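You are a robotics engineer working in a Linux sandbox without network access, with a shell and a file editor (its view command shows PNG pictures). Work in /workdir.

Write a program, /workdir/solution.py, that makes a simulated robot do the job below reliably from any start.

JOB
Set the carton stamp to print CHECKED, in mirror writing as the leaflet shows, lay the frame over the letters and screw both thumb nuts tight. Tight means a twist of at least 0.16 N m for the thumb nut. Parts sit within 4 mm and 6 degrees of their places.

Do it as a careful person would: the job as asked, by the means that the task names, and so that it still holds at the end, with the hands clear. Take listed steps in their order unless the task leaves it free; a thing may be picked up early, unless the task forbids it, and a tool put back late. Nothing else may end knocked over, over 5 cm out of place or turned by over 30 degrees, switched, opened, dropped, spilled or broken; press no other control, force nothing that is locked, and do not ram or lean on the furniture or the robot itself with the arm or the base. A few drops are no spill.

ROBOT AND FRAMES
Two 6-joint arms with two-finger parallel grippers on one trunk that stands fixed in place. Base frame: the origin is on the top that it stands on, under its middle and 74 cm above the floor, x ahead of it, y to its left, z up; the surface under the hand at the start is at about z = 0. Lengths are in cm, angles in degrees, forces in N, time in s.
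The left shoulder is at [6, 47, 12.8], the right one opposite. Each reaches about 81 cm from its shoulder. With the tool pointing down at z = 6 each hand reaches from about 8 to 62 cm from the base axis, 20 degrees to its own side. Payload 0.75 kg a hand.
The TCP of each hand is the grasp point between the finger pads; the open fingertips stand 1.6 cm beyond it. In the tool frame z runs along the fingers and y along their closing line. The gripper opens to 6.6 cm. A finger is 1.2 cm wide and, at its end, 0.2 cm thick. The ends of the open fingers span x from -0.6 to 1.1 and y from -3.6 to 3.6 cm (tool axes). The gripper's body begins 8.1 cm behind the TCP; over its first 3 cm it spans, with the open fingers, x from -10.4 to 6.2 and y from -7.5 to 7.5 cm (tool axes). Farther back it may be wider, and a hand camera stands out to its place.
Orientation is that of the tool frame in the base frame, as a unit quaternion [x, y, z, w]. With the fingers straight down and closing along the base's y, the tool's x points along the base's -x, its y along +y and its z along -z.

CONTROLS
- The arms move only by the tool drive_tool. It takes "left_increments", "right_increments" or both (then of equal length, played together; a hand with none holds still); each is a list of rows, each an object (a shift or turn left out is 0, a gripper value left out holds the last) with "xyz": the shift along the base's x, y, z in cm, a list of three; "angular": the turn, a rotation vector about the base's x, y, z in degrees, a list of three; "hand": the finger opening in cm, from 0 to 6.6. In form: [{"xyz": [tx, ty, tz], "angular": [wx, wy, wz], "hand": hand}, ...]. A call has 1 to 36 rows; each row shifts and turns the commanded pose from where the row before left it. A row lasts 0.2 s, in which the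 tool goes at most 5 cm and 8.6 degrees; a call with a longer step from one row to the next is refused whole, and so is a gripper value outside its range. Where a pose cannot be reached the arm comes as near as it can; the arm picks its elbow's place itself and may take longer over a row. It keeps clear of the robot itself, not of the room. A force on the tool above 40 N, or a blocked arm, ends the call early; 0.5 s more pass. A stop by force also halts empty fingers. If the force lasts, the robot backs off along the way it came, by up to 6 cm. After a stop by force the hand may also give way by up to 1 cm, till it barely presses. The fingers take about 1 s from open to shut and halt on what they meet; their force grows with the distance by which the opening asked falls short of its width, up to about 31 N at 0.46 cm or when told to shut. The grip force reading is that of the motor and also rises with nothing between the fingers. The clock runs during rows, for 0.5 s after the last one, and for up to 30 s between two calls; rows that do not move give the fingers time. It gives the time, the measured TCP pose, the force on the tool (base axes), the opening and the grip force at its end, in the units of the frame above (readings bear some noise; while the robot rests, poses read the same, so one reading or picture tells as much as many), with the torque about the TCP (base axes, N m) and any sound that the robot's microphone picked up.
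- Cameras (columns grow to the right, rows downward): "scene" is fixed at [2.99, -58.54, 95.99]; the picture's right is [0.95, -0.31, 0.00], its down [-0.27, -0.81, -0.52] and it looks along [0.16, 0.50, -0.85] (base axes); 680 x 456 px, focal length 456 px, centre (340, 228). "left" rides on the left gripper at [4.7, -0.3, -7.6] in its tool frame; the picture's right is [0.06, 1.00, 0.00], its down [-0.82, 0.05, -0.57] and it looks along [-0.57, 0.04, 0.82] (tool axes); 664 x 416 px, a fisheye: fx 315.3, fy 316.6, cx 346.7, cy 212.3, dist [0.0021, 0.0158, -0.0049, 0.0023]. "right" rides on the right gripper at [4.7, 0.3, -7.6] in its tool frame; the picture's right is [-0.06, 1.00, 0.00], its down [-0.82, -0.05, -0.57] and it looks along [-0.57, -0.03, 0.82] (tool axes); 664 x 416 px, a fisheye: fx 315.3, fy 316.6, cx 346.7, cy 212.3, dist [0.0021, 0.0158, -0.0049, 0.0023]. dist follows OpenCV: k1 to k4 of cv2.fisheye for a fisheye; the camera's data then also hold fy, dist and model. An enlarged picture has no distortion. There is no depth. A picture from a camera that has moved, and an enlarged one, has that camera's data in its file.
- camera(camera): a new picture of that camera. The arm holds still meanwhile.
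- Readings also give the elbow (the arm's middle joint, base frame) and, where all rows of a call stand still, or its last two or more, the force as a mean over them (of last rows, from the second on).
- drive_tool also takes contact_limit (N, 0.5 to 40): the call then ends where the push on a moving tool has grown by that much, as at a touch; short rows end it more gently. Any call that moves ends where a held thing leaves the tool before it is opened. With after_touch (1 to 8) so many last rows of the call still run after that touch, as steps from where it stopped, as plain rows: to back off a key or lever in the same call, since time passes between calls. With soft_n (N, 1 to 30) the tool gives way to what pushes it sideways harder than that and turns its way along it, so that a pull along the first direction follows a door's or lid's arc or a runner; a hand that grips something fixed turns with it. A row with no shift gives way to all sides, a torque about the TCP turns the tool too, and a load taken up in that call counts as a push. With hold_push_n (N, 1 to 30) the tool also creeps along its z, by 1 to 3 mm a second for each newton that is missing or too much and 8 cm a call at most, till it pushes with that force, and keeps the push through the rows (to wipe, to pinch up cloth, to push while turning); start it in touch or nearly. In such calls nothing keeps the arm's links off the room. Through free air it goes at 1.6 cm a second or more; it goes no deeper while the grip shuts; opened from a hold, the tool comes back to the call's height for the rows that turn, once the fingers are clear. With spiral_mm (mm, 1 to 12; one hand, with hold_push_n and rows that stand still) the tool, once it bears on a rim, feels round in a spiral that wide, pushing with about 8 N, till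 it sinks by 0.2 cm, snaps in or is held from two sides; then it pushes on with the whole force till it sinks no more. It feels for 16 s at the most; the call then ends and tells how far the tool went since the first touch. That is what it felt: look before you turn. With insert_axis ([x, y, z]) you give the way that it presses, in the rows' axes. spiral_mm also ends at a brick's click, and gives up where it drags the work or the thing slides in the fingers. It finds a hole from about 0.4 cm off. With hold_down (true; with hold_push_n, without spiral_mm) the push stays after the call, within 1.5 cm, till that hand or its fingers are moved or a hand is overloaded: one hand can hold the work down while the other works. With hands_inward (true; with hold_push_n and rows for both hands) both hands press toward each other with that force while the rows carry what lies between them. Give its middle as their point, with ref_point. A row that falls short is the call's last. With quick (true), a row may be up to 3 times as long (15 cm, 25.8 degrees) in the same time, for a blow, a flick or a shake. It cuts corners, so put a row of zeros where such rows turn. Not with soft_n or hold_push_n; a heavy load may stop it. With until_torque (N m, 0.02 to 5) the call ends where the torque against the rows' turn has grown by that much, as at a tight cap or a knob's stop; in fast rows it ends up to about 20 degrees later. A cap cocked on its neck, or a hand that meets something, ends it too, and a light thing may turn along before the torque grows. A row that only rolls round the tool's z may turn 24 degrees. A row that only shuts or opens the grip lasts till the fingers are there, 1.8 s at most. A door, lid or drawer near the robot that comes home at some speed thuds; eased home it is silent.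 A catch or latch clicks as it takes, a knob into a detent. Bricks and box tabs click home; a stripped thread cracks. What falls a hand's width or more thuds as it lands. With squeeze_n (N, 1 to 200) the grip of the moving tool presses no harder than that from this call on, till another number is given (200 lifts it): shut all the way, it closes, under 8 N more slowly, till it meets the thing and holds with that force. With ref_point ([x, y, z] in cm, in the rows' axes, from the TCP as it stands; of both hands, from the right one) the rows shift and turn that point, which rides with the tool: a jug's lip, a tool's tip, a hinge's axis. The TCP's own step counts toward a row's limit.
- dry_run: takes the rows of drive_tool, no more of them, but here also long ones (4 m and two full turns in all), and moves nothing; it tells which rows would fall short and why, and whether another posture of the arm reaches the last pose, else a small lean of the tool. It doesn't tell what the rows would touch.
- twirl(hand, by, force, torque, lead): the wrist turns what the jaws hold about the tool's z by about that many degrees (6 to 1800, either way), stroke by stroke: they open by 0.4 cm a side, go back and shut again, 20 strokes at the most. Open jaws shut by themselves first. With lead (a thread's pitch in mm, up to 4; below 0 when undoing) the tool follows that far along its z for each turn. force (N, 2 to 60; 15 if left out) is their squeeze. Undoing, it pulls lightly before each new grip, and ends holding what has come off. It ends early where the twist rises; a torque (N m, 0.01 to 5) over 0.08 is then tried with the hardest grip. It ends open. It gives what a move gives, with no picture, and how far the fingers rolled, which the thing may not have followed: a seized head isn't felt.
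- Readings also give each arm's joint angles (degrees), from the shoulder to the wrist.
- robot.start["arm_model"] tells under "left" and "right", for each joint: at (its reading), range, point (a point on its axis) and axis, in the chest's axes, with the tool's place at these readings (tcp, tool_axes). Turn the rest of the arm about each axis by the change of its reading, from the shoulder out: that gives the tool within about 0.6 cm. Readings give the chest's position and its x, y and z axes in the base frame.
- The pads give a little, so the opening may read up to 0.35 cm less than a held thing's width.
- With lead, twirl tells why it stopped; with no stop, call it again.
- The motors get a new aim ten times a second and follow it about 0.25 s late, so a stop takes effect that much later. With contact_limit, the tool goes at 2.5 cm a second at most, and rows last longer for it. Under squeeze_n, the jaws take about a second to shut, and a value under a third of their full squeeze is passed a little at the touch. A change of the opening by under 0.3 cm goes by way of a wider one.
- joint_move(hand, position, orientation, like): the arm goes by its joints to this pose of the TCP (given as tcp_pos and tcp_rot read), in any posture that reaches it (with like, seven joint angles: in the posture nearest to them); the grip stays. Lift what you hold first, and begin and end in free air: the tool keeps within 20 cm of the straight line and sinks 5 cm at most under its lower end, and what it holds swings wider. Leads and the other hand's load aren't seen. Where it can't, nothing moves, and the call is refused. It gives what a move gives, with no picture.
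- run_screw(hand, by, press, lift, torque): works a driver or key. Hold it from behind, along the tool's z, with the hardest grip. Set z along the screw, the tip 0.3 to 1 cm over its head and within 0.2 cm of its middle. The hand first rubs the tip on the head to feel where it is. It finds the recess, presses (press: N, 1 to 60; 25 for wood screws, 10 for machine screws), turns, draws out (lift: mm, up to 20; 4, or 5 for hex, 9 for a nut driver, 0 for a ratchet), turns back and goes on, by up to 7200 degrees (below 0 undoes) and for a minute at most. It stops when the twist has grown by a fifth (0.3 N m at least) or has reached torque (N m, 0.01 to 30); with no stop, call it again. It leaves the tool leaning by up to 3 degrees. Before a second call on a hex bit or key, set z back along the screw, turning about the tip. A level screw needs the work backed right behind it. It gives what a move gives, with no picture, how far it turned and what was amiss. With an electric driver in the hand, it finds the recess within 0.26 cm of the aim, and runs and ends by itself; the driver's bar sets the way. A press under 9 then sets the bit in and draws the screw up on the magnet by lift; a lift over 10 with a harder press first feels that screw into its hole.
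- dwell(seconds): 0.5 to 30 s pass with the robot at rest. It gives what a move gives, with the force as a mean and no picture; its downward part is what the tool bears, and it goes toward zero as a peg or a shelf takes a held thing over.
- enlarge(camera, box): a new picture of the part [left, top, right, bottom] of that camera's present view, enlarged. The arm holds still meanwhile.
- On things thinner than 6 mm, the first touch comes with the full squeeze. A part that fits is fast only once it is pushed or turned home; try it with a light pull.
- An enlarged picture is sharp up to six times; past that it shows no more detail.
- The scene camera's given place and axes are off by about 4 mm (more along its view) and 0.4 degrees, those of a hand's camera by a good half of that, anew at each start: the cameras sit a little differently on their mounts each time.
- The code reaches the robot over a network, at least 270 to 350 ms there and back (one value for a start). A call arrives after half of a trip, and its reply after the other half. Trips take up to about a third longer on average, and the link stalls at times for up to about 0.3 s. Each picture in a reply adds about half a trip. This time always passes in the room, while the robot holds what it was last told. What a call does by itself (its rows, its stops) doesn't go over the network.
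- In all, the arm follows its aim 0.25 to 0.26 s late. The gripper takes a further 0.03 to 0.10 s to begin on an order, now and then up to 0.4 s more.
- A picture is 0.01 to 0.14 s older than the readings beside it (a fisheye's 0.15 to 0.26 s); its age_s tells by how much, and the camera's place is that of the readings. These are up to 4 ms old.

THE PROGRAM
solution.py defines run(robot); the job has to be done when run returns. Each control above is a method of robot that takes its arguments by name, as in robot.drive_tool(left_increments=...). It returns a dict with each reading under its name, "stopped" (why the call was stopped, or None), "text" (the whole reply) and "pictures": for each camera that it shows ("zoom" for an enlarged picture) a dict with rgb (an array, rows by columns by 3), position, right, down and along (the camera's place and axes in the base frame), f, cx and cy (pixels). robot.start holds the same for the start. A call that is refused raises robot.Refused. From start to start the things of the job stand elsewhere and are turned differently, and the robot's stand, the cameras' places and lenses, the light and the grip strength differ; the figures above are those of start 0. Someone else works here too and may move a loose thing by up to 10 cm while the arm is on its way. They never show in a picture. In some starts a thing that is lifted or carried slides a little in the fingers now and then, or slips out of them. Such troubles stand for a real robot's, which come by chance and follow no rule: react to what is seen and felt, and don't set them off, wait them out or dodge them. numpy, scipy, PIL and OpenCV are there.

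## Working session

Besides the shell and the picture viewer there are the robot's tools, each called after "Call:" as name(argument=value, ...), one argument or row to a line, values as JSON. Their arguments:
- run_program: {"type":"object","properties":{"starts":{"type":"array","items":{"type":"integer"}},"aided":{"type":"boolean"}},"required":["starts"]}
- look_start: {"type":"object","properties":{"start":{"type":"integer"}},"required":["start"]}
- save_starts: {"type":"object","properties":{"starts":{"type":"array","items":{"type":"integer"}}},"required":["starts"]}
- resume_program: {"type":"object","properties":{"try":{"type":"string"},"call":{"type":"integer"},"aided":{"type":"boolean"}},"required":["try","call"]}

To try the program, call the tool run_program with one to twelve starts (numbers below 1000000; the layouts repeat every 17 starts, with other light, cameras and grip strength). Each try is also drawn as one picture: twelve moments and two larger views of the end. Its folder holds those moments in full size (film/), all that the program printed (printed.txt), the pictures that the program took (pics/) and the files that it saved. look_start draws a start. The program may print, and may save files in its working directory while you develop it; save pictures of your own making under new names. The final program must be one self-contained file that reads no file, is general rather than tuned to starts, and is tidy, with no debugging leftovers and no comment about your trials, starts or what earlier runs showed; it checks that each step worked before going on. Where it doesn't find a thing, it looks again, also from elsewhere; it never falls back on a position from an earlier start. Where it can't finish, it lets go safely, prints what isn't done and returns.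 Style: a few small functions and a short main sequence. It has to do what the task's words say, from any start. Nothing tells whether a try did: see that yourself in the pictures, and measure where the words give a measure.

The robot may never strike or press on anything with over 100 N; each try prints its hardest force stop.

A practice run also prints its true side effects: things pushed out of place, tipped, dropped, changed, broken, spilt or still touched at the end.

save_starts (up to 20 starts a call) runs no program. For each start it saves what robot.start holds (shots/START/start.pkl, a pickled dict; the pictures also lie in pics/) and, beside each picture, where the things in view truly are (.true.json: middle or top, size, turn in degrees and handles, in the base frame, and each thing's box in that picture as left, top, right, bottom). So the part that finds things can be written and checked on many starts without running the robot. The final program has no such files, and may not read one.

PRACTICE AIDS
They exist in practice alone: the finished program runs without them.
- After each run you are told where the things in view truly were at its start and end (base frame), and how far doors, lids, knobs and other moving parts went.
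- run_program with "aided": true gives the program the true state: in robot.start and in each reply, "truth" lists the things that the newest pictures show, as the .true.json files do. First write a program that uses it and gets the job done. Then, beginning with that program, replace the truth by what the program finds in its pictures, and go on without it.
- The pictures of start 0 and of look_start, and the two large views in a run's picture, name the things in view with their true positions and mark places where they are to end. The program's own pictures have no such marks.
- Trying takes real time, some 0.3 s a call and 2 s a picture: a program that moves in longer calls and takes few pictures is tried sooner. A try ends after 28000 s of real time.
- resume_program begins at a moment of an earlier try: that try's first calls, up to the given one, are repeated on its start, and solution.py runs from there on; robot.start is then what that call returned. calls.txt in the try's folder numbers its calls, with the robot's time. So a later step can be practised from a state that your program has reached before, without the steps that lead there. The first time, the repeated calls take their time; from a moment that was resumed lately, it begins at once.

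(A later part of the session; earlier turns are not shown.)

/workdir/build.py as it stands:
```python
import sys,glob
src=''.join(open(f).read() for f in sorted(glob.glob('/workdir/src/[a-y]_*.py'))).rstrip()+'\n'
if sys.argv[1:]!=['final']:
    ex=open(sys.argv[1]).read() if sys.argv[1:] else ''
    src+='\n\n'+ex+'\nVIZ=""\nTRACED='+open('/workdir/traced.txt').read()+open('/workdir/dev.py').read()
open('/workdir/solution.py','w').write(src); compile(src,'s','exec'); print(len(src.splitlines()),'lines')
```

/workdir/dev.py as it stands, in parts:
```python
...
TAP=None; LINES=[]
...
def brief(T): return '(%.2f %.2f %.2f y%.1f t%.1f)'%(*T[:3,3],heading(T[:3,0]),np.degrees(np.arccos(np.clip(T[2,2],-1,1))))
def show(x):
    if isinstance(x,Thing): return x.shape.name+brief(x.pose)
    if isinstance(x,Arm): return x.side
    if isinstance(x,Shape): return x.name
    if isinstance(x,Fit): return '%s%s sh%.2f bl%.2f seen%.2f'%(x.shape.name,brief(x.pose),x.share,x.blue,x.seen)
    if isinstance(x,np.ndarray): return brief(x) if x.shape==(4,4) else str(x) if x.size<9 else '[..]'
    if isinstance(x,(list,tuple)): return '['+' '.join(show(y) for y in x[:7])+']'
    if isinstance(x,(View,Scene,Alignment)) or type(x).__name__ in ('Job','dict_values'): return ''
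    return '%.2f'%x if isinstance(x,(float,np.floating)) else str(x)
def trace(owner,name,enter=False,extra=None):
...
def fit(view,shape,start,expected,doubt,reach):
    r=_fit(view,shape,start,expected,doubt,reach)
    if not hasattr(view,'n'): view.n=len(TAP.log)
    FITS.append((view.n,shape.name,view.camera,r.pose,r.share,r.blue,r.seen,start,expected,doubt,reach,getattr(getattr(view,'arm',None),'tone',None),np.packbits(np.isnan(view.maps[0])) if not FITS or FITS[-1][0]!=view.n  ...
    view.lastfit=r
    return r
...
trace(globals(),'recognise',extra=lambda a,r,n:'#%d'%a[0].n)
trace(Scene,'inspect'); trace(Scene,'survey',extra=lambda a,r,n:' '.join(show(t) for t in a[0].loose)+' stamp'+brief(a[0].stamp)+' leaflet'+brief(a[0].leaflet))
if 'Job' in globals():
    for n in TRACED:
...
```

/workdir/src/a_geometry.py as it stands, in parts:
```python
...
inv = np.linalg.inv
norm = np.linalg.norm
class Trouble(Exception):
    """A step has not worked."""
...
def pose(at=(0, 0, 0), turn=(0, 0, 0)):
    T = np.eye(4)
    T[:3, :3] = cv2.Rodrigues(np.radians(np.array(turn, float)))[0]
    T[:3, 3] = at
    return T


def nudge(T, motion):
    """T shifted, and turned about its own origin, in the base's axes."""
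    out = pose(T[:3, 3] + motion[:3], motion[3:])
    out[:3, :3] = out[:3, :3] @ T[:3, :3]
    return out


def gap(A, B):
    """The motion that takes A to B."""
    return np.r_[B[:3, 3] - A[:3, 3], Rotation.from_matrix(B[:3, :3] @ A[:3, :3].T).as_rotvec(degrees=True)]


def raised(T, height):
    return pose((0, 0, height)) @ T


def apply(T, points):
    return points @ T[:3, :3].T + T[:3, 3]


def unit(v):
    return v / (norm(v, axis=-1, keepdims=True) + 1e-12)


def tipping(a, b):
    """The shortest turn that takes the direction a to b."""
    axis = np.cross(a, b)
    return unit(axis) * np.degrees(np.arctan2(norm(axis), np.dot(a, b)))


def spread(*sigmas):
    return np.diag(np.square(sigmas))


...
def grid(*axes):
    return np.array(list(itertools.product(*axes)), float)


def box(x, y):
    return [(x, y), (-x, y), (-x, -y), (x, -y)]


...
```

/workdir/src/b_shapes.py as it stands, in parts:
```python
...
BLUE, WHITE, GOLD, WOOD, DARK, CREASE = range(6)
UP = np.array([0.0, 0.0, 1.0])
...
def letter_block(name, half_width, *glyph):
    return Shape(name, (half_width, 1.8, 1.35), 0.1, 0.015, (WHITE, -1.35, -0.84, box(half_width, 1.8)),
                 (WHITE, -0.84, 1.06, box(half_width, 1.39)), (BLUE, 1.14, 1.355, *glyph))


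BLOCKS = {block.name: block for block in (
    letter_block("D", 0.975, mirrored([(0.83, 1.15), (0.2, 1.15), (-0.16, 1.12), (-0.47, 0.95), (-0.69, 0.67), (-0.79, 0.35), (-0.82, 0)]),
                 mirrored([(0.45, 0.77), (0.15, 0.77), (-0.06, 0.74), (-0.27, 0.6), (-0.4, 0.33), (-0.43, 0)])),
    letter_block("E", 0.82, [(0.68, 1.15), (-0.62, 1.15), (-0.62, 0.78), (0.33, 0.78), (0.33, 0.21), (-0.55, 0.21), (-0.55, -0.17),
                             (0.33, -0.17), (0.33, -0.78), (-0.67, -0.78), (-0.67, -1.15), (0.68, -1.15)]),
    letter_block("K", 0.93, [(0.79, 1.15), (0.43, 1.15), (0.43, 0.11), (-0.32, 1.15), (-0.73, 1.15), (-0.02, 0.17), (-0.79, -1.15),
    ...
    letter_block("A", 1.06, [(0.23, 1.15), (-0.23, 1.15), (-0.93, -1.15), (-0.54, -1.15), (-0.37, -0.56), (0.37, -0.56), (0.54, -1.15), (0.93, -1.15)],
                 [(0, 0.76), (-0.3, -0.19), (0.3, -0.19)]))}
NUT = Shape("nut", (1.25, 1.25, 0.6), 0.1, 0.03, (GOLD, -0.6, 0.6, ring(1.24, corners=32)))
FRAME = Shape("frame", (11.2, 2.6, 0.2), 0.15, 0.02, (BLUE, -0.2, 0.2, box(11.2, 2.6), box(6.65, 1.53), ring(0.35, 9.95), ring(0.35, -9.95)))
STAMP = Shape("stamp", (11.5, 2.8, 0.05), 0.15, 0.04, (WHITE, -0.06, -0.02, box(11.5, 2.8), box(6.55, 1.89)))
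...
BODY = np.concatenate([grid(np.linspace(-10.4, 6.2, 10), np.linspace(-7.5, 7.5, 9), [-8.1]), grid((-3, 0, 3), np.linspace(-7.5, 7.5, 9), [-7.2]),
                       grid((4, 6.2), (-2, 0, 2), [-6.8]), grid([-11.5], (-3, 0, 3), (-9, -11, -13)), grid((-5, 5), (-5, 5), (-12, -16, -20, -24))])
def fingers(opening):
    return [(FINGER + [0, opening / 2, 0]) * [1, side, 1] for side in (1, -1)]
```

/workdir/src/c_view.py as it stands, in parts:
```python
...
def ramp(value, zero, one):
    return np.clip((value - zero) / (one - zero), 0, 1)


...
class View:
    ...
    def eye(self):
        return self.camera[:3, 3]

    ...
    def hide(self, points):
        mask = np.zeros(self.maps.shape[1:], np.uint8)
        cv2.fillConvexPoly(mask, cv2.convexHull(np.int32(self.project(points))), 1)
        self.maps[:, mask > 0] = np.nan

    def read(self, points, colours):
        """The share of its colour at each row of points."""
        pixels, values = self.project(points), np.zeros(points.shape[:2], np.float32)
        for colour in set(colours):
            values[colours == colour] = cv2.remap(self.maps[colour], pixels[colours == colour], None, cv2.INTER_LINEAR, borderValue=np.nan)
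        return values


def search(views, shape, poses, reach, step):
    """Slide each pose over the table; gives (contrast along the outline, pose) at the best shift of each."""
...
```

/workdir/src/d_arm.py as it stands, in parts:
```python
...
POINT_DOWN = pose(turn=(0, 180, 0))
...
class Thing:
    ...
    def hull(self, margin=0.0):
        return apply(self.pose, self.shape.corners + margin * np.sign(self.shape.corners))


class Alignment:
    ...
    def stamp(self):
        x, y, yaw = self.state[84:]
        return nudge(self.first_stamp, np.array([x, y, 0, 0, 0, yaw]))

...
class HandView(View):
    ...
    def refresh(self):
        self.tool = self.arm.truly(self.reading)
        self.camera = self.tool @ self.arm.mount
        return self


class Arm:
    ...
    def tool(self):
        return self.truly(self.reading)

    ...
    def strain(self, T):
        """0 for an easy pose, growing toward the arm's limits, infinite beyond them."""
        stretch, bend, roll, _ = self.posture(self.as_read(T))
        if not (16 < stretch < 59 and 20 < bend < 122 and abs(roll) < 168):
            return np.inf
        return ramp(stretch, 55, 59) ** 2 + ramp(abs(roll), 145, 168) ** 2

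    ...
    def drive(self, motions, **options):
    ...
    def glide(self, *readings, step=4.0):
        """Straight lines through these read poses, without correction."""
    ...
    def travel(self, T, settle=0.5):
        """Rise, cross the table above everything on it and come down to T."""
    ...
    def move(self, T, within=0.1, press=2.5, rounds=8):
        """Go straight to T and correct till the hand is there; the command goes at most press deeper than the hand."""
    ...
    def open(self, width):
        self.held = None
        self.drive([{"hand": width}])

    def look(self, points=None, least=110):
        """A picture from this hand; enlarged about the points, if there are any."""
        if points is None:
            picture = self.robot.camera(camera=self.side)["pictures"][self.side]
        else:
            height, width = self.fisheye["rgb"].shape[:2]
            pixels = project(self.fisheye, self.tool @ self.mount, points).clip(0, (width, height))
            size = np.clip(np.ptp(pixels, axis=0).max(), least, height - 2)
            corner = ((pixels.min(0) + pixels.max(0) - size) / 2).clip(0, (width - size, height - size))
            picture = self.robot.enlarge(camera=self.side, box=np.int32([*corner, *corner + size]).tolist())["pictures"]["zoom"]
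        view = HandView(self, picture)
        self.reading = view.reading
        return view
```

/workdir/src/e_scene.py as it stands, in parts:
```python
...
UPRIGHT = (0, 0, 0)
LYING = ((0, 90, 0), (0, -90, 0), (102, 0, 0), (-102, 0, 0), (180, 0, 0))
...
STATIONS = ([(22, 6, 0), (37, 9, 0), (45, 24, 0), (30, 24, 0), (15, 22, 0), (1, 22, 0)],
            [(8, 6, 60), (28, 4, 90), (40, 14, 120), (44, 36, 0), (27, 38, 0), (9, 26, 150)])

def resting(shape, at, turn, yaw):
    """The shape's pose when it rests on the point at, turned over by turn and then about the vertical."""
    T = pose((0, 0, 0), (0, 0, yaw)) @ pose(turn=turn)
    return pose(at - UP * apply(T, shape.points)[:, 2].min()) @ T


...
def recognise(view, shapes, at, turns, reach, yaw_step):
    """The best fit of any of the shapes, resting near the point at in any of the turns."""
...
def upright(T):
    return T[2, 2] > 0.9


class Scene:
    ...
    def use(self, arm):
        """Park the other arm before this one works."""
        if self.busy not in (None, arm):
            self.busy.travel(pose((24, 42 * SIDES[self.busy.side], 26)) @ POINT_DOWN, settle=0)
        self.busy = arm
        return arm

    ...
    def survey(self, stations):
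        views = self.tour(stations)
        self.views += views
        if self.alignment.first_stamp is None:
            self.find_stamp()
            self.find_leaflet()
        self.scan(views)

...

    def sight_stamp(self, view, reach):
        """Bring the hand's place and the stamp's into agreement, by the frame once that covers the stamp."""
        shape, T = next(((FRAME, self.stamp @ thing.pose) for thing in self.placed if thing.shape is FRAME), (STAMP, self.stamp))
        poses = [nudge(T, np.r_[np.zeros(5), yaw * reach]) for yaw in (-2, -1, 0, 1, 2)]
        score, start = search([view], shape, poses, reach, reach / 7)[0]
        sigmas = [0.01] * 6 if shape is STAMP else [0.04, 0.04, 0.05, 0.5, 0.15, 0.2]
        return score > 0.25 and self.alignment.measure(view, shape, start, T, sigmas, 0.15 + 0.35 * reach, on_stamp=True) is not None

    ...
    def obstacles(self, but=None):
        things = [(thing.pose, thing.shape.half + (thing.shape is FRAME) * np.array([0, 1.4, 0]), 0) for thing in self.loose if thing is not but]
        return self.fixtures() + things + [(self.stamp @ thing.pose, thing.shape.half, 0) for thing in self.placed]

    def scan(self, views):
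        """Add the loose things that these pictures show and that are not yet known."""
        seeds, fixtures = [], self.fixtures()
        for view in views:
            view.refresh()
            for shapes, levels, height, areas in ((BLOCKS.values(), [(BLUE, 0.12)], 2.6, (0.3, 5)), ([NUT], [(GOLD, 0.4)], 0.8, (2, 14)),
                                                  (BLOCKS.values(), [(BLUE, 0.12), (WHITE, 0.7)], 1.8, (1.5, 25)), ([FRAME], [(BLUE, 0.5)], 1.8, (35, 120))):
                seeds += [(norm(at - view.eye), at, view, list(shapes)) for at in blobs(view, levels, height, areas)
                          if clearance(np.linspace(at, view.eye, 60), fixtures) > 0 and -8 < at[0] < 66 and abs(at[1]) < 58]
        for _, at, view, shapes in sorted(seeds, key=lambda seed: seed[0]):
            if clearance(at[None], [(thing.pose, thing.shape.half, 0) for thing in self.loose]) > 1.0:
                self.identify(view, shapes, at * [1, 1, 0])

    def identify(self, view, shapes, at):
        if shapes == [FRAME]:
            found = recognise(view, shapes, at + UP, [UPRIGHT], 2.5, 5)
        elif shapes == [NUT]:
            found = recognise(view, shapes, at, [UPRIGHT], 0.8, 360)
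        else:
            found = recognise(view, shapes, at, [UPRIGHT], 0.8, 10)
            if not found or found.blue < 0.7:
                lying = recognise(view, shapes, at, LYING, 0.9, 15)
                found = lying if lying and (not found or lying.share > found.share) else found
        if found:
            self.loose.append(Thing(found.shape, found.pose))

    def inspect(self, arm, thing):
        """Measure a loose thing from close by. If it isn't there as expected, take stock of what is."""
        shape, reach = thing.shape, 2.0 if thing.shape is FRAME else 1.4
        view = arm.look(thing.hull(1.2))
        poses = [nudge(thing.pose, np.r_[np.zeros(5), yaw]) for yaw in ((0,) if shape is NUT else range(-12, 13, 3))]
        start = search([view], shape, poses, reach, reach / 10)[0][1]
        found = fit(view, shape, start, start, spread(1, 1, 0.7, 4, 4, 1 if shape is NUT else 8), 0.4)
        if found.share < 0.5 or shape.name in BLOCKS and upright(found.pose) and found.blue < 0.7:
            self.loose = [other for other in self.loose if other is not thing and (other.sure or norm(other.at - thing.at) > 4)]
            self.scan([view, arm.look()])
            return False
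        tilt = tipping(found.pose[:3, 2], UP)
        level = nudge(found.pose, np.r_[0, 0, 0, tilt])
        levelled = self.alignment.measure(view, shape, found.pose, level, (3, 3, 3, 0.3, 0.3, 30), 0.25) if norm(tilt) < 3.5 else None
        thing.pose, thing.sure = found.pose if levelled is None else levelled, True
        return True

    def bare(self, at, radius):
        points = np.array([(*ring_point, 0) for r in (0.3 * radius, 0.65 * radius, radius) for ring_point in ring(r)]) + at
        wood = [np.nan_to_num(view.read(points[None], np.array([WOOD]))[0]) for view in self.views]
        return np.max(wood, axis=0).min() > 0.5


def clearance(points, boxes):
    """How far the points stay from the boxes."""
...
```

View /workdir/runs/008_start8/pics/002_right.png

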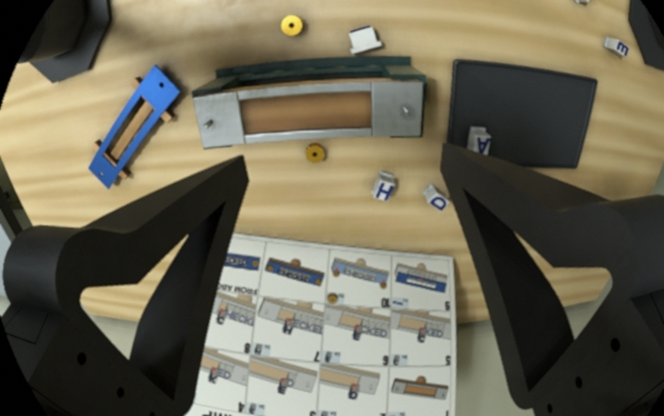

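```bash
cd /workdir && python3 - <<'E'
import re
p='src/b_shapes.py'; s=open(p).read()
s=s.replace('''[(0, 0.76), (-0.3, -0.19), (0.3, -0.19)]))}
''','''[(0, 0.76), (-0.3, -0.19), (0.3, -0.19)]),
    letter_block("?", 0.9, box(0.74, 1.15)))}
*LETTERS, UNREAD = BLOCKS.values()
''')
open(p,'w').write(s)
p='src/e_scene.py'; s=open(p).read()
s=s.replace('''def resting(shape, at, turn, yaw):
    """The shape's pose when it rests on the point at, turned over by turn and then about the vertical."""
    T = pose((0, 0, 0), (0, 0, yaw)) @ pose(turn=turn)
    return pose(at - UP * apply(T, shape.points)[:, 2].min()) @ T
''','''def resting(shape, at, turn, yaw):
    """The shape's pose when it rests on the point at, turned over by turn and then about the vertical."""
    T = pose(turn=(0, 0, yaw)) @ pose(turn=turn)
    return pose(at - UP * (shape.points @ T[2, :3]).min()) @ T
''')
s=s.replace('(BLOCKS.values(), [(BLUE, 0.12)]','(LETTERS, [(BLUE, 0.12)]').replace('(BLOCKS.values(), [(BLUE, 0.12), (WHITE','(LETTERS, [(BLUE, 0.12), (WHITE')
s=s.replace('lying = recognise(view, shapes, at, LYING, 0.9, 15)','lying = recognise(view, [UNREAD], at, LYING, 0.9, 15)')
s=s.replace('''        for _, at, view, shapes in sorted(seeds, key=lambda seed: seed[0]):
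            if clearance(at[None], [(thing.pose, thing.shape.half, 0) for thing in self.loose]) > 1.0:
                self.identify(view, shapes, at * [1, 1, 0])
''','''        tried = []
        for _, at, view, shapes in sorted(seeds, key=lambda seed: seed[0]):
            if clearance(at[None], [(thing.pose, thing.shape.half, 0) for thing in self.loose]) > 1.0 and sum(norm(at - t) < 3 for t in tried) < 3:
                self.identify(view, shapes, at * [1, 1, 0])
                tried.append(at)
''')
s=s.replace('''    def sight_stamp(self, view, reach):
        """Bring the hand's place and the stamp's into agreement, by the frame once that covers the stamp."""
        shape, T = next(((FRAME, self.stamp @ thing.pose) for thing in self.placed if thing.shape is FRAME), (STAMP, self.stamp))
''','''    def sight_stamp(self, view, reach):
        """Bring the hand's place and the stamp's into agreement, by the frame once that covers the stamp."""
        shape, T = next(((FRAME, self.stamp @ thing.pose) for thing in self.placed if thing.shape is FRAME), (STAMP, self.stamp))
        for thing in self.placed:
            if thing.shape is not FRAME:
                view.hide(apply(self.stamp, thing.hull(0.1)))
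''')
open(p,'w').write(s)
E
cat > src/f_plan.py <<'E'
# ------------------------------------------------------------------ choosing grips and resting places

# hand: the tool's pose in the thing's frame; regrips: how often the thing must be set down before it can go to its place.
Grip = collections.namedtuple("Grip", "hand opening cost regrips")
Pick = collections.namedtuple("Pick", "cost arm grip direct")
LOOK_BACK = 7.0
REGRIP_COST = 5.0


def backed(tool, distance):
    return tool @ pose((0, 0, -distance))


def grips(shape):
    def grip(yaw, lean, side, pinch, opening, regrips, cost=0.0):
        hand = pose(turn=(0, 0, yaw)) @ POINT_DOWN @ pose(turn=(0, lean, 0)) @ pose(turn=(side, 0, 0)) @ pose(np.negative(pinch))
        return Grip(hand, opening, cost + abs(side) / 10 + (not regrips) * abs(lean) / 10, regrips)

    if shape is FRAME:
        return [grip(yaw, 0, 0, (0.28, 0, depth), 6.6, 0, depth - 1.2) for yaw in (0, 180) for depth in (1.2, 1.5)]
    if shape is NUT:
        return [grip(yaw, lean, 0, (0.1, 0, 1.3), 3.8, int(lean != 0)) for yaw in range(0, 360, 20) for lean in (0, 15, -15, 25, -25)]
    leans = (0, 10, 20, 30, 40, 50, 60, 75, 90, 105, 130, 140, 180)
    return [grip(yaw, way * lean, side, (0.28, 0, 1.25), 3.3 if yaw % 180 else 4.2, (yaw % 180 + abs(side) > 0 or lean > 10) + (lean > 55) + (lean > 145))
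            for yaw in (0, 90, 180, 270) for lean in leans for way in (1, -1) for side in (0, 15, -15)
            if (way > 0 or lean % 180) and (lean < 100 or yaw % 180)]


def equivalents(shape, T):
    """The poses in which the shape looks the same as in T."""
    step = 20 if shape is NUT else 180 if shape in (FRAME, BLOCKS["H"]) else 360
    return [T @ pose(turn=(0, 0, yaw)) for yaw in range(0, 360, step)]


def easiest(arm, hand, goals):
    return min((arm.strain(T @ hand) + arm.strain(raised(T, 4) @ hand), k) for k, T in enumerate(goals))


class Planner:
    """Finds the next move that brings a thing toward its place, setting it down on the way where that is needed."""

    def __init__(self, scene, thing, place):
        self.scene, self.shape, self.obstacles = scene, thing.shape, scene.obstacles(but=thing)
        goals, self.options = equivalents(thing.shape, scene.stamp @ place), []
        for arm, grip in itertools.product(scene.arms, grips(thing.shape)):
            ahead = REGRIP_COST * grip.regrips or min(easiest(arm, grip.hand, goals)[0], REGRIP_COST)
            self.options.append(Pick(grip.cost + ahead, arm, grip, ahead < REGRIP_COST))
        self.options.sort(key=lambda option: option.cost)

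    def effort(self, arm, tool, opening, floor):
        """How awkward it is to bring the hand to this pose along its own axis; infinite if it can't be done."""
        if tool[2, 2] > -0.55:
            return np.inf
        cost = arm.strain(tool) + arm.strain(backed(tool, LOOK_BACK)) + 4 * (1 + tool[2, 2])
        for points, least, ample, lowest in ((np.concatenate(fingers(opening)), 0.25, 1.0, 0.03), (BODY, 0.8, 3.0, 0.9)):
            if cost < np.inf:
                swept = apply(tool, np.concatenate([points - back * UP for back in (0, 2, 4, LOOK_BACK)]))
                room = clearance(swept, self.obstacles)
                cost += 4 * ramp(room, ample, least) ** 2 if room > least and swept[:, 2].min() > floor + lowest else np.inf
        return cost

    def pick(self, T, bound=np.inf):
        """The best way to pick the thing up from the pose T, or None if there is none that costs less than bound."""
        best, floor = None, min(apply(T, self.shape.points)[:, 2].min(), 0.7)
        for option in self.options:
            if option.cost >= bound:
                break
            cost = option.cost + self.effort(option.arm, T @ option.grip.hand, option.grip.opening, floor)
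            if cost < bound:
                best, bound = option._replace(cost=cost), cost
        return best

    def spots(self):
        free = [at for at in grid(range(8, 48, 3), range(-21, 22, 3), [0]) if clearance(at[None], self.obstacles) > 4.5
                and all(norm((at - arm.shoulder)[:2]) < 56 for arm in self.scene.arms) and self.scene.bare(at, 3)]
        return sorted(free, key=lambda at: -min(clearance(at[None], self.obstacles), 12))

    def rest(self, arm, opening):
        """Where to set the held thing down so that it goes on most easily; it may be let go a little tilted."""
        hand, best, bound = inv(arm.grip), None, np.inf
        turns = [turn for turn in (UPRIGHT, *LYING[:4] * (self.shape.name in BLOCKS)) if (pose(turn=turn) @ hand)[2, 2] < -0.35]
        for turn, at, yaw in itertools.product(turns, self.spots()[:30], range(0, 360, 30)):
            if bound < (0.2 if turn == UPRIGHT else REGRIP_COST + 2):
                break
            T = resting(self.shape, at, turn, yaw)
            upright_tool = tipping((T @ hand)[:3, 2], -UP)
            tilted = nudge(T, np.r_[0, 0, 0, unit(upright_tool) * np.clip(norm(upright_tool) - 32, 0, 16)])
            tilted = raised(tilted, -apply(tilted, self.shape.points)[:, 2].min())
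            cost = self.effort(arm, tilted @ hand, opening, -0.3)
            onward = self.pick(T, bound - cost) if cost < bound else None
            if onward:
                best, bound = (tilted, T), cost + onward.cost
        return best


E
cat > src/g_job.py <<'E'
# ------------------------------------------------------------------ handling

WORD = "CHECKED"
CHANNEL_END, CHANNEL_DEPTH, STUD = 6.5, 0.6, 9.95


class Job(Scene):
    def measure_held(self, arm, view, reach=0.5):
        shape, expected = arm.held.shape, view.tool @ arm.grip
        found = fit(view, shape, expected, expected, spread(0.3, 0.3, 0.3, *[1 if shape is NUT else 5] * 3), reach)
        if found.share < 0.4:
            raise Trouble(f"the {shape.name} is not in the fingers as expected")
        arm.grip = inv(view.tool) @ found.pose

    def pick(self, thing, place):
        """Pick the thing up; tells whether it can go straight to its place."""
        plan = None
        for _ in range(3):
            before, plan = plan, Planner(self, thing, place).pick(thing.pose)
            if not plan:
                raise Trouble(f"the {thing.shape.name} is out of reach")
            arm = self.use(plan.arm)
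            if before and before.arm is arm and norm(gap(arm.tool, backed(thing.pose @ plan.grip.hand, LOOK_BACK))[3:]) < 30:
                break
            arm.open(plan.grip.opening)
            arm.travel(backed(thing.pose @ plan.grip.hand, LOOK_BACK), settle=0.8)
            self.inspect(arm, thing)
        arm.move(backed(thing.pose @ plan.grip.hand, 2.8), 0.15)
        self.inspect(arm, thing)
        arm.move(thing.pose @ plan.grip.hand, 0.08)
        arm.close()
        self.loose.remove(thing)
        arm.held, arm.grip = thing, inv(arm.tool) @ thing.pose
        arm.glide(raised(arm.reading, 4), step=1.5)
        self.measure_held(arm, arm.look(apply(arm.tool @ arm.grip, 1.3 * thing.shape.corners)))
        return plan

    def set_down(self, arm, place, opening):
        thing = arm.held
        plan = Planner(self, thing, place).rest(arm, opening)
        if not plan:
            raise Trouble(f"there is no room to set the {thing.shape.name} down")
        arm.travel(raised(plan[0], 1.2) @ inv(arm.grip), settle=0.3)
        arm.press(3, 6)
        thing.pose, thing.sure = plan[1], False
        thing.pose[:2, 3] = (arm.tool @ arm.grip)[:2, 3]
        self.loose.append(thing)
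        arm.open(opening + 0.4)
        arm.glide(backed(arm.reading, 5), step=2)

    def fetch(self, shape, place):
        """Get such a thing into a hand that can put it into its place."""
        for _ in range(5):
            thing = self.find(shape, place)
            plan = self.pick(thing, place)
            if plan.direct and thing.shape is shape:
                return plan.arm
            self.set_down(plan.arm, place, plan.grip.opening)
        raise Trouble(f"no good grip on the {shape.name}")

    def find(self, shape, place):
        things = [thing for thing in self.loose if thing.shape is shape] or [thing for thing in self.loose if thing.shape is UNREAD]
        if not things:
            raise Trouble(f"no {shape.name} to be seen")
        plans = [Planner(self, thing, place).pick(thing.pose) for thing in things]
        return things[np.argmin([plan.cost if plan else np.inf for plan in plans])]

    def observe(self, arm, reach=0.5):
        """Measure the held thing and the stamp in one picture; gives the thing's pose on the stamp."""
        view = arm.look(apply(arm.tool, grid((-6, 3.5), (-3.3, 3.3), [2.5])))
        self.measure_held(arm, view)
        view.hide(apply(view.tool @ arm.grip, arm.held.shape.corners * 1.06))
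        if not self.sight_stamp(view, reach):
            raise Trouble("the stamp is not where it was")
        return inv(self.stamp) @ arm.tool @ arm.grip

    def line_up(self, arm, place, within):
        for _ in range(4):
            arm.move(self.stamp @ place @ inv(arm.grip), within)
            miss = gap(self.observe(arm), place)
            if norm(miss[:2]) < 1.3 * within and norm(miss[3:]) < 1 + 3 * within:
                break

    def check(self, arm, thing):
        """Measure a thing that has been let go on the stamp."""
        view = arm.look(apply(self.stamp @ thing.pose, grid((-6, 6), (-3.3, 3.3), [0])))
        expected = self.stamp @ thing.pose
        found = fit(view, thing.shape, search([view], thing.shape, [expected], 0.6, 0.1)[0][1], expected, spread(0.4, 0.4, 0.4, 5, 5, 5), 0.4)
        seen = inv(view.camera) @ found.pose
        self.placed.append(thing)
        self.sight_stamp(view, 0.5)
        thing.pose = inv(self.stamp) @ view.refresh().camera @ seen
        return thing.pose

    def set_letter(self, shape, place):
        arm = self.fetch(shape, place)
        places = equivalents(shape, place)
        place = places[easiest(arm, inv(arm.grip), [self.stamp @ T for T in places])[1]]
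        room = CHANNEL_END - place[0, 3] - shape.half[0]
        aside = pose((min(0.6, room / 2), 0, 0)) @ place
        arm.travel(self.stamp @ pose((0.7, 0, 3.6)) @ place @ inv(arm.grip))
        self.observe(arm, 1.5)
        arm.move(self.stamp @ pose((0.7, 0, 1.8)) @ place @ inv(arm.grip), 0.3)
        for _ in range(4):
            self.line_up(arm, raised(aside, 1.0), 0.06)
            arm.press(3, 6)
            if self.observe(arm)[2, 3] < place[2, 3] + 0.2:
                break
        else:
            raise Trouble("the block does not go in")
        if room > 1:
            arm.press(2, 6, -self.stamp[:3, 0])
        thing = arm.held
        thing.pose = self.observe(arm)
        arm.open(5.0)
        arm.glide(raised(arm.reading, 5), step=2)
        self.check(arm, thing)


def letter_places():
    edge = -CHANNEL_END
    for block in (BLOCKS[letter] for letter in reversed(WORD)):
        yield block, pose((edge + block.half[0], 0, block.half[2] - CHANNEL_DEPTH))
        edge += 2 * block.half[0]


def run(robot):
    job = Job(robot)
    job.survey(STATIONS[0])
    for block, place in letter_places():
        job.set_letter(block, place)
E
python3 - <<'E'
p='/workdir/src/d_arm.py'; s=open(p).read()
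s=s.replace('''    def look(self, points=None''','''    def close(self):
        self.drive([{"hand": 0}])

    def press(self, force, rows, way=-UP, **options):
        """Creep along this true direction till the hand pushes with that force."""
        way = self.reading[:3, :3] @ self.tool[:3, :3].T @ way
        return self.drive([{}] * rows, hold_push_n=force, insert_axis=way.tolist(), **options)

    def look(self, points=None''')
open(p,'w').write(s)
p='/workdir/src/e_scene.py'; s=open(p).read()
s=s.replace('''            self.scan([view, arm.look()])
            return False
''','''            self.scan([view, arm.look()])
            raise Trouble(f"the {shape.name} is not where it was seen")
''').replace('''thing.pose, thing.sure = found.pose if levelled is None else levelled, True
        return True
''','''thing.pose, thing.sure = found.pose if levelled is None else levelled, True
''')
s=s.replace("if found.share < 0.5 or shape.name in BLOCKS and upright(found.pose) and found.blue < 0.7:","if found.share < 0.5 or shape.name in BLOCKS and upright(found.pose) and found.blue < 0.7:")
open(p,'w').write(s)
p='/workdir/dev.py'; s=open(p).read()
s=s.replace("trace(Scene,'inspect');","""trace(Arm,'press',extra=lambda a,r,n:'tool %s F %s | %s'%(brief(a[0].tool),TAP.last.get(a[0].side+'_contact_force'),TAP.last['text'].split('time_s')[0][:200].replace('\\n',' ')))
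trace(Arm,'close',extra=lambda a,r,n:'w %.2f'%a[0].opening)
trace(Scene,'inspect',extra=lambda a,r,n:'#%d'%len(TAP.log));""")
s=s.replace("    if isinstance(x,Shape)","    if isinstance(x,Pick): return 'Pick(%.2f %s hand%s %s)'%(x.cost,x.arm.side,brief(x.grip.hand),x.direct)\n    if isinstance(x,Shape)")
s=s.replace("if 'Job' in globals():","trace(Job,'measure_held',extra=lambda a,r,n:'#%d sh%.2f grip %s'%(a[2].n,a[2].lastfit.share,gap(POINT_DOWN if a[1].grip[0,0]<0 else pose(turn=(180,0,0)),a[1].grip)))\ntrace(Job,'observe',extra=lambda a,r,n:str(gap(np.eye(4),r)))\nif 'Job' in globals():")
open(p,'w').write(s)
E
echo '["pick","set_down","set_letter","check"]' > traced.txt
cat > x2.py <<'E'
def experiment(robot):
    job = Job(robot)
    job.survey(STATIONS[0])
    for block, place in list(letter_places())[:2]:
        job.set_letter(block, place)
E
python3 build.py x2.py
```

```text
1031 lines
```

Call:
run_program(
  starts=[10],
)

```text
start 10: the program ran to its end; ended at 265 s after 177 calls; force stops 0; side effects: none; picture: runs/009_start10/film.png
truly, at the start (base frame, cm): letter d block middle [15.1, 21.1, 1.3], turned 79.0 degrees; letter e block middle [38.5, -10.6, 1.3], turned -116.0 degrees; letter k block middle [30.9, 36.6, 1.3], turned 144.0 degrees; letter c block middle [47.4, 21.3, 1.3], turned 5.0 degrees; letter e block middle [20.8, 16.5, 1.3], turned -19.0 degrees; letter h block middle [40.0, 3.5, 1.3], turned 29.0 degrees; letter c block middle [17.9, -5.3, 1.3], turned 48.0 degrees; type frame middle [26.6, -39.8, 1.6], turned -94.0 degrees; thumb nut middle [15.0, -11.7, 0.6], turned 25.0 degrees; thumb nut middle [22.2, -20.6, 0.6], turned 88.0 degrees; frame rest middle [26.6, -39.8, 0.7], turned -94.0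 degrees; type tray middle [33.0, 19.5, 0.5], turned -90.0 degrees; letter a block middle [36.3, 11.7, 1.7], turned -92.0 degrees; carton stamp middle [30.0, -10.0, 5.8], turned -90.0 degrees
truly, at the end (base frame, cm): letter d block middle [30.0, -4.7, 9.8], turned -90.0 degrees; letter e block middle [38.5, -10.6, 1.3], turned -116.0 degrees; letter k block middle [30.9, 36.6, 1.3], turned 144.0 degrees; letter c block middle [47.4, 21.3, 1.3], turned 5.0 degrees; letter e block middle [30.0, -6.5, 9.8], turned -90.0 degrees; letter h block middle [40.0, 3.5, 1.3], turned 29.0 degrees; letter c block middle [17.9, -5.3, 1.3], turned 48.0 degrees; type frame middle [26.6, -39.8, 1.6], turned -94.0 degrees; thumb nut middle [15.0, -11.7, 0.6], turned 25.0 degrees; thumb nut middle [22.2, -20.6, 0.6], turned 88.0 degrees; carton stamp middle [30.0, -10.0, 5.8], turned -90.0 degrees; letter a block middle [36.3, 11.7, 1.7], turned -92.0 degrees; type tray middle [33.0, 19.5, 0.5], turned -90.0 degrees; stamp leaflet middle [61.2, -14.8, 13.3], turned -75.0 degrees; frame rest middle [26.6, -39.8, 0.7], turned -94.0 degrees
calls 177 pics 40 sim 265 real 404 cpu 96 troubles 0
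```

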